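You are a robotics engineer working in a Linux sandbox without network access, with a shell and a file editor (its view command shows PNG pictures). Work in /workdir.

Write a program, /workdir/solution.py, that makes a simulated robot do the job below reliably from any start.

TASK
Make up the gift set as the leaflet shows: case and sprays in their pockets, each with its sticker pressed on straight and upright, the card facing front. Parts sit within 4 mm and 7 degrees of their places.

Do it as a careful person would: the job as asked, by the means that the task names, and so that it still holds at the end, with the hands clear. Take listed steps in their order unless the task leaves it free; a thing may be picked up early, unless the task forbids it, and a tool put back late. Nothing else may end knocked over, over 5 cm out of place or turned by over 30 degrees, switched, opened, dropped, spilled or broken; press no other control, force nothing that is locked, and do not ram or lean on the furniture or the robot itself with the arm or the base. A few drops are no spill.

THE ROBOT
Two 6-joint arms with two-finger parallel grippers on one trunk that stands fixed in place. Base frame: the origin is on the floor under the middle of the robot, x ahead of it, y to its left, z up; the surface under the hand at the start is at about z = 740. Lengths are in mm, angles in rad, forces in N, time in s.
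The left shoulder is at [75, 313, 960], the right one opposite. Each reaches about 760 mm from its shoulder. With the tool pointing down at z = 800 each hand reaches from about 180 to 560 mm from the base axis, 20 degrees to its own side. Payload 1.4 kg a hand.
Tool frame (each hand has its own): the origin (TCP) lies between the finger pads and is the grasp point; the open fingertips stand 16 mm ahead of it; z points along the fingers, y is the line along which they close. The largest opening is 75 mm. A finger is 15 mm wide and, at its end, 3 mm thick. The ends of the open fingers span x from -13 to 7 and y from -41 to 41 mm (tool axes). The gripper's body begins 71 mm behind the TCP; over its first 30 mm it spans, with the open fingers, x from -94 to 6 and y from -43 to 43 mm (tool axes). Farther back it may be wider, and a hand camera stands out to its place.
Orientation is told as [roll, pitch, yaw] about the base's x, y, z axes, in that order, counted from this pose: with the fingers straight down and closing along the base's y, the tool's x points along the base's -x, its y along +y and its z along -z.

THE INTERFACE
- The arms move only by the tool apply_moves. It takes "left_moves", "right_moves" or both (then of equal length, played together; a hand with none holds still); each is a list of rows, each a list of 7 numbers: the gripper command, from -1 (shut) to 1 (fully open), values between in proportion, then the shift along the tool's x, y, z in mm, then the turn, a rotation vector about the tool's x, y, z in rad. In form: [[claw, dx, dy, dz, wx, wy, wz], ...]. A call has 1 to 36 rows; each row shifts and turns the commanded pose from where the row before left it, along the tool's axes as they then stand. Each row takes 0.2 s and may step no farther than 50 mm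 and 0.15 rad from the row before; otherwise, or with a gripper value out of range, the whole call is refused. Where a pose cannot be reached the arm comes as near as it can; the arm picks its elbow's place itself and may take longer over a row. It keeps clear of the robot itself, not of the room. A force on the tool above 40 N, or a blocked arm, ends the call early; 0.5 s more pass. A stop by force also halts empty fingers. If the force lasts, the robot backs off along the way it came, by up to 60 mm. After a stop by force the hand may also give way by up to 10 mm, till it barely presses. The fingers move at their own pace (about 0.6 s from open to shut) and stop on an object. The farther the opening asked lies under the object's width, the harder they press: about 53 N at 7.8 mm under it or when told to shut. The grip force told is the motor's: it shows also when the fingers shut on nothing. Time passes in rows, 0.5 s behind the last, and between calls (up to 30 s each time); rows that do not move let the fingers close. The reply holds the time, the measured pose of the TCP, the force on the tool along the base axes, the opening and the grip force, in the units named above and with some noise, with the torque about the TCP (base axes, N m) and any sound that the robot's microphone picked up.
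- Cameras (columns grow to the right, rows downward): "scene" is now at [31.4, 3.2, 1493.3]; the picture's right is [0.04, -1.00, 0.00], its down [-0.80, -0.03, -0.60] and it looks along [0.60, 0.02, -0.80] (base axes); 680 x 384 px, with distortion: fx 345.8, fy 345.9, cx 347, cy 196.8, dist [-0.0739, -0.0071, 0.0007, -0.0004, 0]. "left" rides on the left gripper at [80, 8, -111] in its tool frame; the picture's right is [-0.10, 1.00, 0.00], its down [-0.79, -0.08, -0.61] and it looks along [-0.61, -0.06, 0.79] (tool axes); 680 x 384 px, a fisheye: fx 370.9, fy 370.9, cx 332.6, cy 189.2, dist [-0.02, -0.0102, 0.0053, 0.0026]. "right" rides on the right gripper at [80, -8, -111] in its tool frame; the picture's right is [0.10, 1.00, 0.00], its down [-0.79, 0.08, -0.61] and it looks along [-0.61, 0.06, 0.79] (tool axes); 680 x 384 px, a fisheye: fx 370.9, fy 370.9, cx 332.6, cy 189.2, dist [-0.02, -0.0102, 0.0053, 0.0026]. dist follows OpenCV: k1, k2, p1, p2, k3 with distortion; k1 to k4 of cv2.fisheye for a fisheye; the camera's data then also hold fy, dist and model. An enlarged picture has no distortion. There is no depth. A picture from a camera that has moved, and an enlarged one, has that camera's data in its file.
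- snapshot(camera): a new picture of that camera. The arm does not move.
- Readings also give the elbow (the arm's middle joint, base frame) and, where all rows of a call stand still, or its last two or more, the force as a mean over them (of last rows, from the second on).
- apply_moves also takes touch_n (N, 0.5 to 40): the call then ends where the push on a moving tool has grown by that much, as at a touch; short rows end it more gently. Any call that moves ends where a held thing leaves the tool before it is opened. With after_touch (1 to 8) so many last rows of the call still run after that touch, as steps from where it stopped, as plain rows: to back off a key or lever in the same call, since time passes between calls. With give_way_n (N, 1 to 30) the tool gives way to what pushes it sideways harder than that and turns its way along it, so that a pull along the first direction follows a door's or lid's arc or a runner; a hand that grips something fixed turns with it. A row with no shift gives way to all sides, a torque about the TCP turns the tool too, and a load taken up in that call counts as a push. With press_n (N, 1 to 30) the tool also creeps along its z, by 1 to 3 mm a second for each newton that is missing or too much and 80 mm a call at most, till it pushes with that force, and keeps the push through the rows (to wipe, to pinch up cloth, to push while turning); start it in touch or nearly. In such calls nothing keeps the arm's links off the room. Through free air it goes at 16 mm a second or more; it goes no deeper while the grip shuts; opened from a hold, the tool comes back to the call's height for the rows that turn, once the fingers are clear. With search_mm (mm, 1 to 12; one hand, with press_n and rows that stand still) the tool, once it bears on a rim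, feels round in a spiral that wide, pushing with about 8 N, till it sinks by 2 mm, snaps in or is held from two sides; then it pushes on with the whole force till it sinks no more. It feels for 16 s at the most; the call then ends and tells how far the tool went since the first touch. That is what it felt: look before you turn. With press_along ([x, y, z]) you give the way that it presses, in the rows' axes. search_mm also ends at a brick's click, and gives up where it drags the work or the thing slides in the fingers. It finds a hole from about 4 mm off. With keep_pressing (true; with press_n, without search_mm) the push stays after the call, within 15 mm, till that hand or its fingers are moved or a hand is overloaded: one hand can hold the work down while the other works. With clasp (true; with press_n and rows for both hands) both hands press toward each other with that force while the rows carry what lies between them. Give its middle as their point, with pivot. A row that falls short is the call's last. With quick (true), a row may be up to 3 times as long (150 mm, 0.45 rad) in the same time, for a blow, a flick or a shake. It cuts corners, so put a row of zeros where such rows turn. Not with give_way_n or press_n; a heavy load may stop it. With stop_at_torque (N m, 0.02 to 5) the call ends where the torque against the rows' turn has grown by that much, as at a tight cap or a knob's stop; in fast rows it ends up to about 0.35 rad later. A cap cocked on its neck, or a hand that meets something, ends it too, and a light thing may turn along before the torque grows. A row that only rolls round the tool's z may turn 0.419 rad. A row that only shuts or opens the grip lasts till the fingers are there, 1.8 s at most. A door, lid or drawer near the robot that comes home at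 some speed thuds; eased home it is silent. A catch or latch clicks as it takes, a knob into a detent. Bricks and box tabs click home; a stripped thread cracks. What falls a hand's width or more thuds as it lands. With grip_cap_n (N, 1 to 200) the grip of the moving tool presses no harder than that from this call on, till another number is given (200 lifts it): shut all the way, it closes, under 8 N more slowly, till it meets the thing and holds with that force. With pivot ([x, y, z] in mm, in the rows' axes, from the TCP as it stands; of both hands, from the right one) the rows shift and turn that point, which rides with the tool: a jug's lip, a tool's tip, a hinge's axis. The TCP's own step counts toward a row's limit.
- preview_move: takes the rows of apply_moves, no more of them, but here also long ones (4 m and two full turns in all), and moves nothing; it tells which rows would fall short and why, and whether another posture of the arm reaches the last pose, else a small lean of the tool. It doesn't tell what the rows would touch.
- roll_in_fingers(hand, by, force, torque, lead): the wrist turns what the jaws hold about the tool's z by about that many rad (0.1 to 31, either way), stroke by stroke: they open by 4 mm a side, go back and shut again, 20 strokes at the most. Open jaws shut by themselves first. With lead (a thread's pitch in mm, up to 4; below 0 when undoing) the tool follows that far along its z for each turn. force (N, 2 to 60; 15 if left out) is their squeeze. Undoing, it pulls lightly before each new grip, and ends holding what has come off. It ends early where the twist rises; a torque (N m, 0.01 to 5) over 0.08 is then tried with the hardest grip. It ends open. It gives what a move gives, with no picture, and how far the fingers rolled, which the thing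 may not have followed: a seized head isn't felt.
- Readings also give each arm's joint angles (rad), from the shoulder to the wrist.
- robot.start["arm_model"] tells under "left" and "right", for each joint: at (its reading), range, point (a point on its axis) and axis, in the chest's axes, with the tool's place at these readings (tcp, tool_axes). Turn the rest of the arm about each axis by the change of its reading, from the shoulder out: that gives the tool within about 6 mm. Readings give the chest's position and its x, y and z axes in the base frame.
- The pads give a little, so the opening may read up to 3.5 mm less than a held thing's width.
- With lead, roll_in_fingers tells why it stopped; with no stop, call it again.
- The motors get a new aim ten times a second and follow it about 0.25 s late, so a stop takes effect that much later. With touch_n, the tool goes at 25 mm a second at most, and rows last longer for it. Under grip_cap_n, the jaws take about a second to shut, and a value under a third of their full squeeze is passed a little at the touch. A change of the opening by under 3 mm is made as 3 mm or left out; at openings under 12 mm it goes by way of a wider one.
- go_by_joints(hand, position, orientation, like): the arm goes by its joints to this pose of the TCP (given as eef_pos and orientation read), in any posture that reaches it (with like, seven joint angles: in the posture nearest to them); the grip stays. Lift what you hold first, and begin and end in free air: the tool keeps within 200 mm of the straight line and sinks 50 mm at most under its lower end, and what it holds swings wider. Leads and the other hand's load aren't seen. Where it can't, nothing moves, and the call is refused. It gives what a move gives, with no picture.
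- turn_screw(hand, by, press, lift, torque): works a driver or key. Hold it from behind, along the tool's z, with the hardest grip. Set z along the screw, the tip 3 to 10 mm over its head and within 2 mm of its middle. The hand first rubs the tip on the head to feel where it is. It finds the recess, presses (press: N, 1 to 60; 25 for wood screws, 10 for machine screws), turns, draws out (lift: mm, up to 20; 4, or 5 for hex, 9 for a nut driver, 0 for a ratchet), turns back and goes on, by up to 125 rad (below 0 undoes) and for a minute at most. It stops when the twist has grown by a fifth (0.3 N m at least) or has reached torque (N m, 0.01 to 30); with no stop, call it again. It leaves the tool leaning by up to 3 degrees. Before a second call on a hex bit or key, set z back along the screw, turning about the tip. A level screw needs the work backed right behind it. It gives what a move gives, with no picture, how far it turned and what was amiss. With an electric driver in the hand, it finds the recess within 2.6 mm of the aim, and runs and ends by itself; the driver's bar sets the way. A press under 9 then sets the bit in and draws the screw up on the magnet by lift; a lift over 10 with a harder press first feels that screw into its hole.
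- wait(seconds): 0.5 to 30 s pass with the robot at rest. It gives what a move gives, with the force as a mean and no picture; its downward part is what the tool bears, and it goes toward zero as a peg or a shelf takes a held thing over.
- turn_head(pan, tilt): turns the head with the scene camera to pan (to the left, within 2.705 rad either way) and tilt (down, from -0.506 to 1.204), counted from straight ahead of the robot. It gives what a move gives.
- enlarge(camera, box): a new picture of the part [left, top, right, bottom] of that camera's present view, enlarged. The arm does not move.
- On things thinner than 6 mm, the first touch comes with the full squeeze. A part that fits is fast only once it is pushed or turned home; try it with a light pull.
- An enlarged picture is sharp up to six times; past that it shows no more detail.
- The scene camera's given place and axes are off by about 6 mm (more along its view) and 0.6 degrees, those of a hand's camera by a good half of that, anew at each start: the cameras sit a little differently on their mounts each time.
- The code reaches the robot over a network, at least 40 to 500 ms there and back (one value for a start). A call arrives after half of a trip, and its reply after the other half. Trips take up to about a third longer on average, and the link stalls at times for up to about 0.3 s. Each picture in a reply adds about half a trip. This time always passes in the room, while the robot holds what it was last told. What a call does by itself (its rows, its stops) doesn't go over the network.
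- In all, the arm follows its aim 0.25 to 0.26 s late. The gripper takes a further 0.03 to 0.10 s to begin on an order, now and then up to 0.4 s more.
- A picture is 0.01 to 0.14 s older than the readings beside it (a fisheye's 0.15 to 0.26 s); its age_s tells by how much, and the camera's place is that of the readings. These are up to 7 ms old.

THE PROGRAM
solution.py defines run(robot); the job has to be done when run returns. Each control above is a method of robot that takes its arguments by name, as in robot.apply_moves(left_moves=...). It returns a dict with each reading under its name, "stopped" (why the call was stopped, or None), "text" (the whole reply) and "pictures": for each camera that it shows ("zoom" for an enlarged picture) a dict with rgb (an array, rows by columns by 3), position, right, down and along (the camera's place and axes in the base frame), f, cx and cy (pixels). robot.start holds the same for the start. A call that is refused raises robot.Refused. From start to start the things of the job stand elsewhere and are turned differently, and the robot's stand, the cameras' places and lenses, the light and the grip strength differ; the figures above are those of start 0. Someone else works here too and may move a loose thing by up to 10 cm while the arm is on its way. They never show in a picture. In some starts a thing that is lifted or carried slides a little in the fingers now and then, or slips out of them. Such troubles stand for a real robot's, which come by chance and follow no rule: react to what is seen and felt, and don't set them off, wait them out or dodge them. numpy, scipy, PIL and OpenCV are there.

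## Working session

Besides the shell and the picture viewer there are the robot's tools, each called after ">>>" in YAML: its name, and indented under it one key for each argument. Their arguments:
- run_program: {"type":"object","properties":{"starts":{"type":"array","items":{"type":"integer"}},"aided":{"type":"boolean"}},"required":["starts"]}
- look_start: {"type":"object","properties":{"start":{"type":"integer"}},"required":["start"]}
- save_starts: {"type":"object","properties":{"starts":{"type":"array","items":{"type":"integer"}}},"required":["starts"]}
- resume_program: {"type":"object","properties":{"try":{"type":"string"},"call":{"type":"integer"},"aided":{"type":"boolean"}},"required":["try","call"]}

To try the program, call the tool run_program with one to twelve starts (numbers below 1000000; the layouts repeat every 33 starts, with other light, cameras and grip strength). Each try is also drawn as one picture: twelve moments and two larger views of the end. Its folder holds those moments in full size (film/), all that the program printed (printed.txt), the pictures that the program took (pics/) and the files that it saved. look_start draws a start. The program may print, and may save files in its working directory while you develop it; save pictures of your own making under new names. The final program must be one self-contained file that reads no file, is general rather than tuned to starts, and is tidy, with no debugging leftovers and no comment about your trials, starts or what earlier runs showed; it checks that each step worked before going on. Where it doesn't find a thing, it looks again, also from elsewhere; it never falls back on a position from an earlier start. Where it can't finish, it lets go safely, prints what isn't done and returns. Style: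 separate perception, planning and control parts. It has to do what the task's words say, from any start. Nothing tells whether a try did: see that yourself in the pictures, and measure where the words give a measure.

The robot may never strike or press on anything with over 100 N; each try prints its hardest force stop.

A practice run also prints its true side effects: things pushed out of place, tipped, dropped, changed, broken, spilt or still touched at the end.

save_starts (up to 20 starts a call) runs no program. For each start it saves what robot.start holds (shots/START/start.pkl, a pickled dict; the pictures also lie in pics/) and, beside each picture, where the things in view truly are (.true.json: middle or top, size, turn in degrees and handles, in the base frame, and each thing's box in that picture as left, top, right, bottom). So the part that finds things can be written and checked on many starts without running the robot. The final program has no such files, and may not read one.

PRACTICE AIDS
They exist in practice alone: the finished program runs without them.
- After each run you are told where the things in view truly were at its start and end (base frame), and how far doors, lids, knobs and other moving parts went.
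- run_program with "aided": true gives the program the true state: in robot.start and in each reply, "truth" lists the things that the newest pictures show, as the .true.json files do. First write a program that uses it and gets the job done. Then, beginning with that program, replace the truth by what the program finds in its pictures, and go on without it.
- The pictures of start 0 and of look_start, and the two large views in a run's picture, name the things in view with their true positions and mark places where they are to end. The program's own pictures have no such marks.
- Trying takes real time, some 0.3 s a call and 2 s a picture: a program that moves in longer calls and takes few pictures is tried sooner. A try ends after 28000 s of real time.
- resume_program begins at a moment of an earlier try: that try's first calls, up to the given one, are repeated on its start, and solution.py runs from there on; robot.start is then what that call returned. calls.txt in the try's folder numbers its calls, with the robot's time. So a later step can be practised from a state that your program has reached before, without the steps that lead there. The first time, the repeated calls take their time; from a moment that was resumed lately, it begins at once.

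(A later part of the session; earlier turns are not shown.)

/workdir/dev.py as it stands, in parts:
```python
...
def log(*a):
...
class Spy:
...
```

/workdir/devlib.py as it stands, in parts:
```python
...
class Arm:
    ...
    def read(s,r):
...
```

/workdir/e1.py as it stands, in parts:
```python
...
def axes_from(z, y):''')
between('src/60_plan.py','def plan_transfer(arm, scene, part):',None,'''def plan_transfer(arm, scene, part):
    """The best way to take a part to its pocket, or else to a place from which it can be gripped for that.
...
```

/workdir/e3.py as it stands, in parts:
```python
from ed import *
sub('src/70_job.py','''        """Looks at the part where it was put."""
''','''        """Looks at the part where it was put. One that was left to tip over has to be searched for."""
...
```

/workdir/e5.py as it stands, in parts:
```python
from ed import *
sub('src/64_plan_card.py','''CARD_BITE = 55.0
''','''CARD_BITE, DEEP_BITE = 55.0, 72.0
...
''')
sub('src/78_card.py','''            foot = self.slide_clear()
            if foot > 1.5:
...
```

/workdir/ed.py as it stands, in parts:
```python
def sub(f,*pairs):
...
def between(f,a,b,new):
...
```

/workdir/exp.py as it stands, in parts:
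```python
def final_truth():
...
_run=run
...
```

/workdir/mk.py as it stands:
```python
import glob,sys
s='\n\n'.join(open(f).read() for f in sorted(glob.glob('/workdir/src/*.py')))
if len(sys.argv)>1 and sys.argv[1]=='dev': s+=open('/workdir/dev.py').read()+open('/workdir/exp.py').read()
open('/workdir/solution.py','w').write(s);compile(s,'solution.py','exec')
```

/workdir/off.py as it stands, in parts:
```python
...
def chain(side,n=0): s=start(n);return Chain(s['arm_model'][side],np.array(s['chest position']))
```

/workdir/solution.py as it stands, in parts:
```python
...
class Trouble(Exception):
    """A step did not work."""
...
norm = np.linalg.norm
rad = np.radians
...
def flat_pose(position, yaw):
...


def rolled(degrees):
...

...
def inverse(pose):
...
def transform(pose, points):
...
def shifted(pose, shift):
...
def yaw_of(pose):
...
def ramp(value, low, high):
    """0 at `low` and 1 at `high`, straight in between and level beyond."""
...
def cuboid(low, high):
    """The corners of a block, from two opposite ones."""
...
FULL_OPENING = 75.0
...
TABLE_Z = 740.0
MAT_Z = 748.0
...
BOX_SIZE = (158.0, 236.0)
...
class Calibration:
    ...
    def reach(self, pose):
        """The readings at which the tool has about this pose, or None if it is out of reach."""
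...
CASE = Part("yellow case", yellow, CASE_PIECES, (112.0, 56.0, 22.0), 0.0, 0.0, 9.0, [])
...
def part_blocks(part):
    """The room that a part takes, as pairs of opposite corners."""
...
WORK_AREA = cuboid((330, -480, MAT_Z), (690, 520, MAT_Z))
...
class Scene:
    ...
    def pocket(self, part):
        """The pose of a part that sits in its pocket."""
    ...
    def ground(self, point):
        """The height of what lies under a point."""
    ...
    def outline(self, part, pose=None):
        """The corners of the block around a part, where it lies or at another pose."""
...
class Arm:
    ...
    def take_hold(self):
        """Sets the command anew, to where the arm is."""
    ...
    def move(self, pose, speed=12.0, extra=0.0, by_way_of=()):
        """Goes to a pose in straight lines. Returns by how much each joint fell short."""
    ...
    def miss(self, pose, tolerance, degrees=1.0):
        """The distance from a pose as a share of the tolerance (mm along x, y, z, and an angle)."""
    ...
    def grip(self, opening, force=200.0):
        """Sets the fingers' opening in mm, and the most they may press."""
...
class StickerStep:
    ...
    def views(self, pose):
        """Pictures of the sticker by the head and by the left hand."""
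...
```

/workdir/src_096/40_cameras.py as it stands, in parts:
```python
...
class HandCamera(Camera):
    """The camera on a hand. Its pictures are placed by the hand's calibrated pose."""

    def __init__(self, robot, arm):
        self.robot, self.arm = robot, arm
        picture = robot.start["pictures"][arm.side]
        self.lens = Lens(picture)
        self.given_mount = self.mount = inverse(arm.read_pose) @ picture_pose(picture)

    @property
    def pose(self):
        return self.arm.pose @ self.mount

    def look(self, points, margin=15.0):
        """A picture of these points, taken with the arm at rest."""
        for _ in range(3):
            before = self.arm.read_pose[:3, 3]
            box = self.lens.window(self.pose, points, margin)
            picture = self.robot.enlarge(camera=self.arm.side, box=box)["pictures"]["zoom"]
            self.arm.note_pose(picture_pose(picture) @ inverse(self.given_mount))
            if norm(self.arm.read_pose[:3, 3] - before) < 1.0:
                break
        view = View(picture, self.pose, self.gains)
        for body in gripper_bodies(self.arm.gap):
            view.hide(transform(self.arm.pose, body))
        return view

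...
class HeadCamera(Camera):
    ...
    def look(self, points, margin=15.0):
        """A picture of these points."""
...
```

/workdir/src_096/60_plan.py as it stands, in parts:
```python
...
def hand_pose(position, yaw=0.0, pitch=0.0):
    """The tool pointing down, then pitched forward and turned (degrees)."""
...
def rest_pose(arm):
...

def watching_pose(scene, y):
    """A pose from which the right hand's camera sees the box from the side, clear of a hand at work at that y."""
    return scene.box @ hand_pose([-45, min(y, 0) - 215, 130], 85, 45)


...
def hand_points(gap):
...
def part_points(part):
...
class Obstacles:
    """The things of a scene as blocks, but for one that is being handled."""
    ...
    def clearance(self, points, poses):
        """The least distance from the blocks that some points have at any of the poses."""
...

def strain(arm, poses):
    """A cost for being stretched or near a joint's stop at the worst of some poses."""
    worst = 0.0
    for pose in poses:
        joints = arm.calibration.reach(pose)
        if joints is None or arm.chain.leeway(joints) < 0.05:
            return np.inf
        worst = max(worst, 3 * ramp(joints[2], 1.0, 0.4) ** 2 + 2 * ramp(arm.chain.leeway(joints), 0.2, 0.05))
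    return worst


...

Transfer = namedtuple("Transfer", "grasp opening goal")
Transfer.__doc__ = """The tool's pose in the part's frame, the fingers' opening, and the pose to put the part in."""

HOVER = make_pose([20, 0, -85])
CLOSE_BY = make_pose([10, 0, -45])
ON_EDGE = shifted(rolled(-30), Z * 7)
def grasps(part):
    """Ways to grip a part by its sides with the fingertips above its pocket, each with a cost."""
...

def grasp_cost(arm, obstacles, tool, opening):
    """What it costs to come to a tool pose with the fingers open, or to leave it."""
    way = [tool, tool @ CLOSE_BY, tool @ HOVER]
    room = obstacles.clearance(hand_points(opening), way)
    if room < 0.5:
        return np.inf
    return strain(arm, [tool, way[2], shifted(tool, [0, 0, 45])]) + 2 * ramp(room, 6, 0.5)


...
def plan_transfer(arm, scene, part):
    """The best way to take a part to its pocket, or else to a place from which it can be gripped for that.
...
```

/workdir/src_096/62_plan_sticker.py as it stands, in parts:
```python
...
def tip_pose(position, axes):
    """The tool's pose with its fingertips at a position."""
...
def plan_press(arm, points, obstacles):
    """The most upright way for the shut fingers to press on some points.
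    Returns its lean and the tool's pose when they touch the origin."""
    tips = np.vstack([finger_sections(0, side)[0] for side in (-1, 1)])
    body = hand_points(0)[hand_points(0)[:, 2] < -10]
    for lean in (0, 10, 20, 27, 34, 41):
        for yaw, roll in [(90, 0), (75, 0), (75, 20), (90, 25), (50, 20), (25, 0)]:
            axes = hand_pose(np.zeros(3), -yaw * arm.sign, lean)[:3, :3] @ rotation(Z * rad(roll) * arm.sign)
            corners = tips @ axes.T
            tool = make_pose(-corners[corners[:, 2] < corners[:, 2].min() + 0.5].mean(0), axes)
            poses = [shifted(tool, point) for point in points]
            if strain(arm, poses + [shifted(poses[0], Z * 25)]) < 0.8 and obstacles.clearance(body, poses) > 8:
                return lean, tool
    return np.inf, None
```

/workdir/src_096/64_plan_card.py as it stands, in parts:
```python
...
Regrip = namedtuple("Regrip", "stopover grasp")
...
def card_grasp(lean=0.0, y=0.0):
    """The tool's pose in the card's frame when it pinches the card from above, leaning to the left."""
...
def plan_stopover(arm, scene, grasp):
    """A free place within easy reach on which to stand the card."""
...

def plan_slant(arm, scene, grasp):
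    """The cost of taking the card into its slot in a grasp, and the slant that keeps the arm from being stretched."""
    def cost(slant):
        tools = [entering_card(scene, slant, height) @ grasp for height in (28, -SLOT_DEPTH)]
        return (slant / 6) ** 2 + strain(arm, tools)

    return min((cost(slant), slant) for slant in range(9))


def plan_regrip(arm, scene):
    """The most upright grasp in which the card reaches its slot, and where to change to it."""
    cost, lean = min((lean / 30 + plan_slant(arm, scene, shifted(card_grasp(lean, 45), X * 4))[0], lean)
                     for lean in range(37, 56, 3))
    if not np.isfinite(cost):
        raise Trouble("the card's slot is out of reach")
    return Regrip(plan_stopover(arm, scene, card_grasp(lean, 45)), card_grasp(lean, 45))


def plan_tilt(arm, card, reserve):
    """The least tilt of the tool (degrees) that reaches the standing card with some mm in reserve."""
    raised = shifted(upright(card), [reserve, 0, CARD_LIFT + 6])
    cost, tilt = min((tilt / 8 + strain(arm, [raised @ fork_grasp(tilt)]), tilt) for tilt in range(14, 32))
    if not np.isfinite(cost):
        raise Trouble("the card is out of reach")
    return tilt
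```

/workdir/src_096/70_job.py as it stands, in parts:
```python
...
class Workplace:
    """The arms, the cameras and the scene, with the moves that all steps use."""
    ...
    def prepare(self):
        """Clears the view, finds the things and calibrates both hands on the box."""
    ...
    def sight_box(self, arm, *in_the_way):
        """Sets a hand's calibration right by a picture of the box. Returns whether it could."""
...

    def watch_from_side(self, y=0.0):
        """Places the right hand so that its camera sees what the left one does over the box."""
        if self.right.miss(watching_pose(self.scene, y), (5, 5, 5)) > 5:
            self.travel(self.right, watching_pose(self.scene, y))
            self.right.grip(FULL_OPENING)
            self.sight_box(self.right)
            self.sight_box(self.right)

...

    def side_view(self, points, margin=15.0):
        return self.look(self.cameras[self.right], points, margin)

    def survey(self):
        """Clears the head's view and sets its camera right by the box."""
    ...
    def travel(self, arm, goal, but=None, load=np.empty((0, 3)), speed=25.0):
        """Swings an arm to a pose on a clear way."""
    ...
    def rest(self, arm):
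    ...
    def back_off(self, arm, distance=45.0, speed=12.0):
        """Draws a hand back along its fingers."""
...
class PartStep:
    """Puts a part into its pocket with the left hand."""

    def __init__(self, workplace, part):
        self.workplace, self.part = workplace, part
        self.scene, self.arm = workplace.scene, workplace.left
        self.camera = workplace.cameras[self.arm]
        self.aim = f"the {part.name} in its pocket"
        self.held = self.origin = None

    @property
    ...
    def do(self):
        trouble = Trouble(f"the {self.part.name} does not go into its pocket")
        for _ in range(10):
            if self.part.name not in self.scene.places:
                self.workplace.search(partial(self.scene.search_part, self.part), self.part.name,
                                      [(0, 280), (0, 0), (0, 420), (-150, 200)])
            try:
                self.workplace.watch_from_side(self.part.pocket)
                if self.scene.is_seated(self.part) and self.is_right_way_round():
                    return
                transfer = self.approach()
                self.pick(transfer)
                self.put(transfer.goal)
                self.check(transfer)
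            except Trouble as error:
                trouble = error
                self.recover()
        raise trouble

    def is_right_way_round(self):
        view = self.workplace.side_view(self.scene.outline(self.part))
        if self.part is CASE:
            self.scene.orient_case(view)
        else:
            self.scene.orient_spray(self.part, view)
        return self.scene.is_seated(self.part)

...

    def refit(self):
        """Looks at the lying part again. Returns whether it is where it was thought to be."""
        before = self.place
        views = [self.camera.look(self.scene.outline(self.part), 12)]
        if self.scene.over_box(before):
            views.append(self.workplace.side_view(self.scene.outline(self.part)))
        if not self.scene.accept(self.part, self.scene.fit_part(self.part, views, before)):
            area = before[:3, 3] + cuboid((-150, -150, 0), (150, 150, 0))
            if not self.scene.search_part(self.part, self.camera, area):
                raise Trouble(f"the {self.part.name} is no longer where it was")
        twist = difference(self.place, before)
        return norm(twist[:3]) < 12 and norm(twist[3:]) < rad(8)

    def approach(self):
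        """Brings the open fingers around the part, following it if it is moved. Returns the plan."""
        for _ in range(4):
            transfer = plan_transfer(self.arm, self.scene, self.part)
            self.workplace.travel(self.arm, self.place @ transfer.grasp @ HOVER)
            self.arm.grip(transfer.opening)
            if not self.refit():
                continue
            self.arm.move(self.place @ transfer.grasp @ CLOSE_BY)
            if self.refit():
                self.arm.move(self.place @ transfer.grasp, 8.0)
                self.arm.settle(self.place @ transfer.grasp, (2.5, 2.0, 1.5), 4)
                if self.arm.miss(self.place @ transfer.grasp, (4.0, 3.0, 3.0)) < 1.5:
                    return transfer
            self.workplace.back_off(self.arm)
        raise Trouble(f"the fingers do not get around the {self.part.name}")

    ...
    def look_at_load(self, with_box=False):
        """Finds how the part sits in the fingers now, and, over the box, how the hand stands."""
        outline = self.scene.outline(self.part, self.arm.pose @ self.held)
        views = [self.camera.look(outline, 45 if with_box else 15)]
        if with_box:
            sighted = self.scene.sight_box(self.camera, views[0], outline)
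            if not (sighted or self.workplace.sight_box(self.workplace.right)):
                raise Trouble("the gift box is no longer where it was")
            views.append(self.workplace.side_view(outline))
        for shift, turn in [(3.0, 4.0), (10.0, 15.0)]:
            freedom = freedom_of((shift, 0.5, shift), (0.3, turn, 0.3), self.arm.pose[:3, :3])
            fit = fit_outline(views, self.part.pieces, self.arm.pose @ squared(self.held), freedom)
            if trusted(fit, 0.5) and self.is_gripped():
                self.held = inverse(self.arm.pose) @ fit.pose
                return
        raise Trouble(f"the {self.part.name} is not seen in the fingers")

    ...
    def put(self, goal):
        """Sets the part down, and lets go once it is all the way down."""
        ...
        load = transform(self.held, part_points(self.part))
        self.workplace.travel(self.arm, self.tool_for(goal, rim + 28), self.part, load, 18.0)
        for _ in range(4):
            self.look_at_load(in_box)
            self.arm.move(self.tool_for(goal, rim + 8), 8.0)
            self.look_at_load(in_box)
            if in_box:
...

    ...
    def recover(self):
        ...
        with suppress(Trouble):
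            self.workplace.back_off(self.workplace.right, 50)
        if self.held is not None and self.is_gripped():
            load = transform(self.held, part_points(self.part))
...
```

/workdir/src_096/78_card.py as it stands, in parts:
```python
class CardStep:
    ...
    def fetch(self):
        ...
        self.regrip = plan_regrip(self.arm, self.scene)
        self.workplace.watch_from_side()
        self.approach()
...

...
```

```bash
cd /workdir && python3 - <<'E'
from ed import *
sub('src/60_plan.py','''def watching_pose(scene, y):
    """A pose from which the right hand's camera sees the box from the side, clear of a hand at work at that y."""
    return scene.box @ hand_pose([-45, min(y, 0) - 215, 130], 85, 45)
''','''def watching_pose(scene, arm, aside):
    """A pose from which a hand's camera sees the box from its own side, clear of work so far to that side."""
    position = [-45, (215 + max(aside, 0)) * arm.sign, 130]
    square, oblique = (scene.box @ hand_pose(position, -yaw * arm.sign, 45) for yaw in (85, 70))
    return square if strain(arm, [square]) < 1.2 else oblique
''','''def strain(arm, poses):
    """A cost for being stretched or near a joint's stop at the worst of some poses."""
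''','''def strain(arm, poses, least_leeway=0.05):
    """A cost for being stretched or near a joint's stop at the worst of some poses."""
''','arm.chain.leeway(joints) < 0.05:','arm.chain.leeway(joints) < least_leeway:',
'''Transfer = namedtuple("Transfer", "grasp opening goal")
Transfer.__doc__ = """The tool's pose in the part's frame, the fingers' opening, and the pose to put the part in."""
''','''Transfer = namedtuple("Transfer", "cost arm grasp opening goal")
Transfer.__doc__ = """A way to move a part: what it costs to pick it up, the arm, the tool's pose in the part's frame,
the fingers' opening, and the pose to put the part in."""
''')
s=open('src/60_plan.py').read()
s=s[:s.index('def grasp_cost')]+'''class TransferPlanner:
    """Plans how a part gets from where it lies into its pocket."""

    def __init__(self, scene, part):
        self.scene, self.part = scene, part
        self.obstacles = Obstacles(scene, part)
        self.place, self.pocket = scene.places[part.name], scene.pocket(part)
        self.has_rolled = self.place[2, 2] < 0.5
        self.narrow, self.wide = part.size[1] + 12, min(part.size[1] + 22, FULL_OPENING)

    def plan(self, arms):
        """The best way to take the part to its pocket, or else to a place from which it can be gripped for that."""
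        placer, fitting = self.choose_hand(arms)
        picks = self.picks(placer)
        transfer = (self.direct(picks) or self.indirect(picks, placer, fitting)
                    or self.indirect(self.picks(placer.partner), placer, fitting))
        if transfer is None:
            raise Trouble(f"the {self.part.name} lies where it cannot be gripped")
        return transfer

    def tool_cost(self, arm, tool, opening):
        """What it costs to come to a tool pose with the fingers open, or to leave it."""
        way = [tool, tool @ CLOSE_BY, tool @ HOVER]
        room = self.obstacles.clearance(hand_points(opening), way)
        if room < 0.5:
            return np.inf
        return strain(arm, [tool, way[2], shifted(tool, [0, 0, 45])]) + 2 * ramp(room, 6, 0.5)

    def choose_hand(self, arms):
        """The first arm that reaches the pocket well, and the grasps in which it does."""
        for arm in arms:
            fitting = [grasp for grasp, _ in grasps(self.part)
                       if self.tool_cost(arm, self.pocket @ grasp, self.narrow) < 2.5]
            if fitting:
                return arm, fitting
        raise Trouble(f"no hand reaches the pocket of the {self.part.name}")

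    def picks(self, arm):
        """The ways for an arm to pick the part up, cheapest first."""
        picks = []
        for grasp, cost in grasps(self.part):
            grasp = rolled(90) @ grasp if self.has_rolled else grasp
            picking, opening = min((self.tool_cost(arm, self.place @ grasp, opening) + extra, opening)
                                   for opening, extra in [(self.wide, 0.0), (self.narrow, 0.7)])
            if np.isfinite(picking):
                picks.append(Transfer(cost + picking, arm, grasp, opening, self.pocket))
        return sorted(picks, key=attrgetter("cost"))

    def direct(self, picks):
        """The best of the picks that also serve to put the part into its pocket."""
        costs = [pick.cost + self.tool_cost(pick.arm, self.pocket @ pick.grasp, self.narrow) for pick in picks]
        return picks[np.argmin(costs)] if np.isfinite(costs).any() and not self.has_rolled else None

    def indirect(self, picks, placer, fitting):
        """A transfer to a place at which the placing arm can take one of the fitting grasps.
        A spray that has rolled over is set down there on an edge, from which it tips onto its next side."""
        for place in self.resting_places() if picks else []:
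            if any(self.tool_cost(placer, place @ grasp, self.narrow) < 0.6 for grasp in fitting[::2]):
                goal = place @ ON_EDGE if self.has_rolled else place
                for pick in picks[:6]:
                    if self.tool_cost(pick.arm, goal @ pick.grasp, self.narrow) < 2 + self.has_rolled:
                        return pick._replace(goal=goal)
        return None

    def resting_places(self):
        """Free places to put the part down on, nearest first, and least turned from its pocket first."""
        scene, here = self.scene, self.place[:3, 3]
        offsets = [*product((-10, -35, -60), range(200, 341, 35)), *product([-180], range(-80, 341, 35))]
        spots = [here] + [transform(scene.box, [x, y, 0]) for x, y in offsets]
        spots.sort(key=lambda spot: norm(spot[:2] - here[:2]) + 100 * (scene.ground(spot) != MAT_Z))
        points, corners = part_points(self.part), cuboid(*part_blocks(self.part)[0]) * 0.8
        for yaw, spot in product(rad([0, 30, -30, 60, -60, 75, -75, 90, -90]), spots):
            pose = flat_pose([*spot[:2], scene.ground(spot) + self.part.size[2] / 2], yaw_of(scene.box) + yaw)
            level = {scene.ground(corner) for corner in transform(pose, corners)} in ({MAT_Z}, {TABLE_Z})
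            if level and self.obstacles.clearance(points[points[:, 2] > 0], [pose]) > 6:
                yield pose
'''
open('src/60_plan.py','w').write(s)

sub('src/62_plan_sticker.py','for lean in (0, 10, 20, 27, 34, 41):','for lean in (0, 10, 20, 27, 34, 41, 48, 55):')
sub('src/64_plan_card.py','''def plan_slant(arm, scene, grasp):
''','''def plan_slant(arm, scene, grasp, least_leeway=-0.03):
''','strain(arm, tools)\n','strain(arm, tools, least_leeway)\n')
between('src/64_plan_card.py','def plan_regrip','def plan_tilt','''def plan_regrip(arm, scene):
    """The most upright grasp in which the card reaches its slot, and where to change to it.
    A grasp nearer to the card's left edge keeps the wrist off its stop."""
    for y, leeway in [(45, 0.09), (57, 0.07), (67, -0.03)]:
        cost, lean = min((lean / 30 + plan_slant(arm, scene, shifted(card_grasp(lean, y), X * 4), leeway)[0], lean)
                         for lean in range(37, 56, 3))
        if np.isfinite(cost):
            return Regrip(plan_stopover(arm, scene, card_grasp(lean, y)), card_grasp(lean, y))
    raise Trouble("the card's slot is out of reach")


''')
sub('src/78_card.py','self.workplace.watch_from_side()','self.workplace.watch_from_side(self.arm.partner)')
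between('src/70_job.py','    def watch_from_side','    def look(','''    def watch_from_side(self, arm, aside=0.0):
        """Places a hand so that its camera sees what the other one does over the box."""
        pose = watching_pose(self.scene, arm, aside)
        if arm.miss(pose, (5, 5, 5)) > 5:
            self.travel(arm, pose)
            arm.grip(FULL_OPENING)
            self.sight_box(arm)
            self.sight_box(arm)

''')
sub('src/70_job.py','''    def side_view(self, points, margin=15.0):
        return self.look(self.cameras[self.right], points, margin)

''','','''    """Puts a part into its pocket with the left hand."""
''','''    """Puts a part into its pocket: with the left hand, or with the right one where that does not reach."""
''','''        self.camera = workplace.cameras[self.arm]
        self.aim = f"the {part.name} in its pocket"
''','''        self.aim = f"the {part.name} in its pocket"
''','''    @property
    def place(self):
''','''    @property
    def camera(self):
        return self.workplace.cameras[self.arm]

    @property
    def place(self):
''','''                self.workplace.watch_from_side(self.part.pocket)
''','','''        view = self.workplace.side_view(self.scene.outline(self.part))
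        if self.part is CASE:
''','''        right = self.workplace.right
        self.workplace.watch_from_side(right, -self.part.pocket)
        view = self.workplace.look(self.workplace.cameras[right], self.scene.outline(self.part))
        if self.part is CASE:
''','''    def refit(self):
        """Looks at the lying part''','''    def place_partner(self, *poses):
        """Has the other hand watch the work at some poses from its side, or rest if the work is over there."""
        partner = self.arm.partner
        aside = max(partner.sign * (inverse(self.scene.box) @ pose)[1, 3] for pose in poses)
        if aside > BOX_SIZE[1] / 2 + 25:
            self.workplace.rest(partner)
        else:
            self.workplace.watch_from_side(partner, aside)

    def side_view(self, points):
        return self.workplace.look(self.workplace.cameras[self.arm.partner], points)

    def refit(self):
        """Looks at the lying part''','views.append(self.workplace.side_view(self.scene.outline(self.part)))','views.append(self.side_view(self.scene.outline(self.part)))',
'''            transfer = plan_transfer(self.arm, self.scene, self.part)
''','''            transfer = TransferPlanner(self.scene, self.part).plan([self.workplace.left, self.workplace.right])
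            self.arm = transfer.arm
            self.place_partner(self.place, transfer.goal)
''','self.workplace.sight_box(self.workplace.right)):\n                raise Trouble("the gift box is no longer where it was")\n            views.append(self.workplace.side_view(outline))',
'self.workplace.sight_box(self.arm.partner)):\n                raise Trouble("the gift box is no longer where it was")\n            views.append(self.side_view(outline))',
'''self.part, load, 18.0)
        for _ in range(4):
''','''self.part, load, 18.0)
        self.place_partner(goal)
        for _ in range(4):
''','''            self.workplace.back_off(self.workplace.right, 50)
''','''            self.workplace.back_off(self.arm.partner, 50)
            self.workplace.rest(self.arm.partner)
''')
E
cat > exp_shift.py <<'E'
exec(open('/workdir/exp_full.py').read())
def drag(robot,goal=-100):
    W=Workplace(robot);W.prepare();a=W.right
    def s_now():
        W.head.look(WORK_AREA,0);t=robot.truth['navy sticker'];return t['centre'][1]+260,t
    p=W.scene.box@tip_pose([62,-148,22],hand_pose(np.zeros(3),-65,50)[:3,:3])
    W.travel(a,shifted(p,Z*60));a.grip(0);a.move(p,6.)
    for i in range(30):
        s,t=s_now();log('DRAG',s,t['centre'],t['yaw'],a.force,a.pose[:3,3])
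        if s<goal+3: break
        p=shifted(p,-Y*min(14,max(4,s-goal)));a.move(p,5.)
    a.move(shifted(a.pose,[0,15,10]),5.);a.move(shifted(a.pose,Z*60),10.);W.travel(a,rest_pose(a));a.take_hold()
    log('DRAGGED',s_now());r=robot.wait(seconds=.5)
    robot.start={**robot.start,**{k:v for k,v in r.items() if k!='pictures'}}
def run(robot):
    robot=Spy(robot);drag(robot);_run(robot);final_truth()
E
sed -i "s#^exec(open('/workdir/exp_full.py').read())##" exp_shift.py; cat exp_full.py exp_shift.py > exp.py; sh build.sh; python3 mk.py >/dev/null; python3 lint.py solution.py; sh build.sh; grep -n "plan_transfer\|grasp_cost\|side_view\|watch_from" dev.py src/*.py | cut -c1-140; sed -n '/class HeadCamera/,/class HandCamera/p' src/40_cameras.py
```

```text
attrs stored never read {'__doc__'}
top unused {'run'}
undefined? cost {'least_leeway', 'scene', 'grasp', 'arm'}
undefined? seam {'self', 'view'}
undefined? wire_share {'place', 'view', 'circles'}
long lines []
trailing ws []
3+ blanks []
no 2 blanks []
2401 lines
src/70_job.py:69:    def watch_from_side(self, arm, aside=0.0):
src/70_job.py:173:        self.workplace.watch_from_side(right, -self.part.pocket)
src/70_job.py:195:            self.workplace.watch_from_side(partner, aside)
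src/70_job.py:197:    def side_view(self, points):
src/70_job.py:205:            views.append(self.side_view(self.scene.outline(self.part)))
src/70_job.py:255:            views.append(self.side_view(outline))
src/78_card.py:42:        self.workplace.watch_from_side(self.arm.partner)
class HeadCamera(Camera):
    """The camera on the head."""

    def __init__(self, robot):
        self.robot = robot
        self.lens = Lens(robot.start["pictures"]["scene"])
        self.pose = picture_pose(robot.start["pictures"]["scene"])

    def turn(self, pan, tilt):
        self.robot.turn_head(pan=pan, tilt=tilt)
        self.robot.wait(seconds=0.5)
        self.pose = picture_pose(self.robot.snapshot(camera="scene")["pictures"]["scene"])

    def look(self, points, margin=15.0):
        """A picture of these points."""
        reply = self.robot.enlarge(camera="scene", box=self.lens.window(self.pose, points, margin))
        return View(reply["pictures"]["zoom"], self.pose, self.gains)
```

```bash
cd /workdir && ls && cat exp.py && wc -l src/*.py && cat build.sh && cat lg.sh
```

```text
__pycache__
box_of.py
build.sh
cal.pkl
calposes.py
cardsum.sh
clog.sh
data.py
dev.py
devlib.py
e1.py
e2.py
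e3.py
e4.py
e5.py
ed.py
exp.py
exp_card.py
exp_cardonly.py
exp_full.py
exp_roll.py
exp_shift.py
exp_slip.py
exp_tour.py
explib.py
final_092.py
final_096.py
fit0.py
fr.py
gen_cal.py
home0.py
kin.py
leans.sh
lg.sh
lint.py
lu.py
m.png
mk.py
mont.py
off.py
oldA_64.py
oldA_78.py
old_64_plan_card.py
old_78_card.py
pics
plot.py
reach.py
reach2.py
refit.py
runs
sends.py
shots
showf.py
showz.py
slog.sh
solution.py
src
src_069
src_076
src_079
src_082
src_084
src_091
src_095
src_096
start0
t0.png
t1.png
t1.py
t10.py
t11.png
t11.py
t12.py
t13.py
t14.png
t14.py
t15.png
t15.py
t16.png
t16.py
t17.png
t17.py
t2.png
t2.py
t20.py
t21.py
t22.py
t23.py
t24.py
t25.py
t26.py
t27.py
t28.py
t29.py
t3.png
t3.py
t30.py
t31.py
t32.py
t33.py
t34.py
t35.py
t36.py
t37.py
t38.py
t39.py
t4.py
t40.py
t41.pkl
t41.py
t42.py
t5.pkl
t5.py
t6.py
t7.py
t8.py
t9.py
tidy1.py
tw1.py
tw2.py
tw3.py
viz.py
def final_truth():
    T=Dev.robot.truth
    if not T: return
    B=shifted(tpose('gift box')[0],[0,0,12]);out=[]
    for p,k in zip(PARTS,('mask case','blue pocket','pink pocket')):
        P,tilt=tpose(k);P=inverse(B)@P;out.append('%s %s y%.0f t%s'%(k[:4],(P[:3,3]-[POCKET_X,p.pocket,p.size[2]/2-p.depth]).round(0),np.degrees(yaw_of(P)),tilt))
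        s=[s for s in STICKERS if s.part is p][0];S,tilt=tpose(s.name);S=inverse(B)@S
        out.append('%s %s y%.0f t%s'%(s.name[:3],(S[:3,3]-[POCKET_X+s.middle,p.pocket,p.size[2]-p.depth]).round(0),np.degrees(yaw_of(S)),tilt))
    C,tilt=tpose('card');C=inverse(B)@C;out.append('card %s y%.0f t%s'%((C[:3,3]-[SLOT_X,0,42]).round(0),np.degrees(yaw_of(C)),tilt))
    log('FINAL',' | '.join(out).replace('.',''))
_co=carry_out
def carry_out(step):
    checkpoint(step.aim.split()[1]+('_st' if 'sticker' in step.aim else ''),step.workplace);return _co(step)
_run=run
def run(robot):
    _run(Spy(robot));final_truth()

def drag(robot,goal=-100):
    W=Workplace(robot);W.prepare();a=W.right
    def s_now():
        W.head.look(WORK_AREA,0);t=robot.truth['navy sticker'];return t['centre'][1]+260,t
    p=W.scene.box@tip_pose([62,-148,22],hand_pose(np.zeros(3),-65,50)[:3,:3])
    W.travel(a,shifted(p,Z*60));a.grip(0);a.move(p,6.)
    for i in range(30):
        s,t=s_now();log('DRAG',s,t['centre'],t['yaw'],a.force,a.pose[:3,3])
        if s<goal+3: break
        p=shifted(p,-Y*min(14,max(4,s-goal)));a.move(p,5.)
    a.move(shifted(a.pose,[0,15,10]),5.);a.move(shifted(a.pose,Z*60),10.);W.travel(a,rest_pose(a));a.take_hold()
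    log('DRAGGED',s_now());r=robot.wait(seconds=.5)
    robot.start={**robot.start,**{k:v for k,v in r.items() if k!='pictures'}}
def run(robot):
    robot=Spy(robot);drag(robot);_run(robot);final_truth()
    20 src/00_head.py
   108 src/10_geometry.py
    51 src/20_models.py
   149 src/25_kinematics.py
   194 src/30_fit.py
   137 src/35_things.py
   126 src/40_cameras.py
   280 src/45_scene.py
   235 src/60_plan.py
    77 src/62_plan_sticker.py
    89 src/64_plan_card.py
   147 src/68_arm.py
   320 src/70_job.py
   181 src/75_sticker.py
   223 src/78_card.py
    33 src/90_run.py
  2370 total
cd /workdir; python3 mk.py dev
# lg.sh RUN pattern
grep -E "$2" runs/$1*/log.txt | sed 's/^runs\/[0-9]*_start//; s/\/log.txt//; s/  */ /g; s/\[ /[/g' | cut -c1-${3:-170}
```

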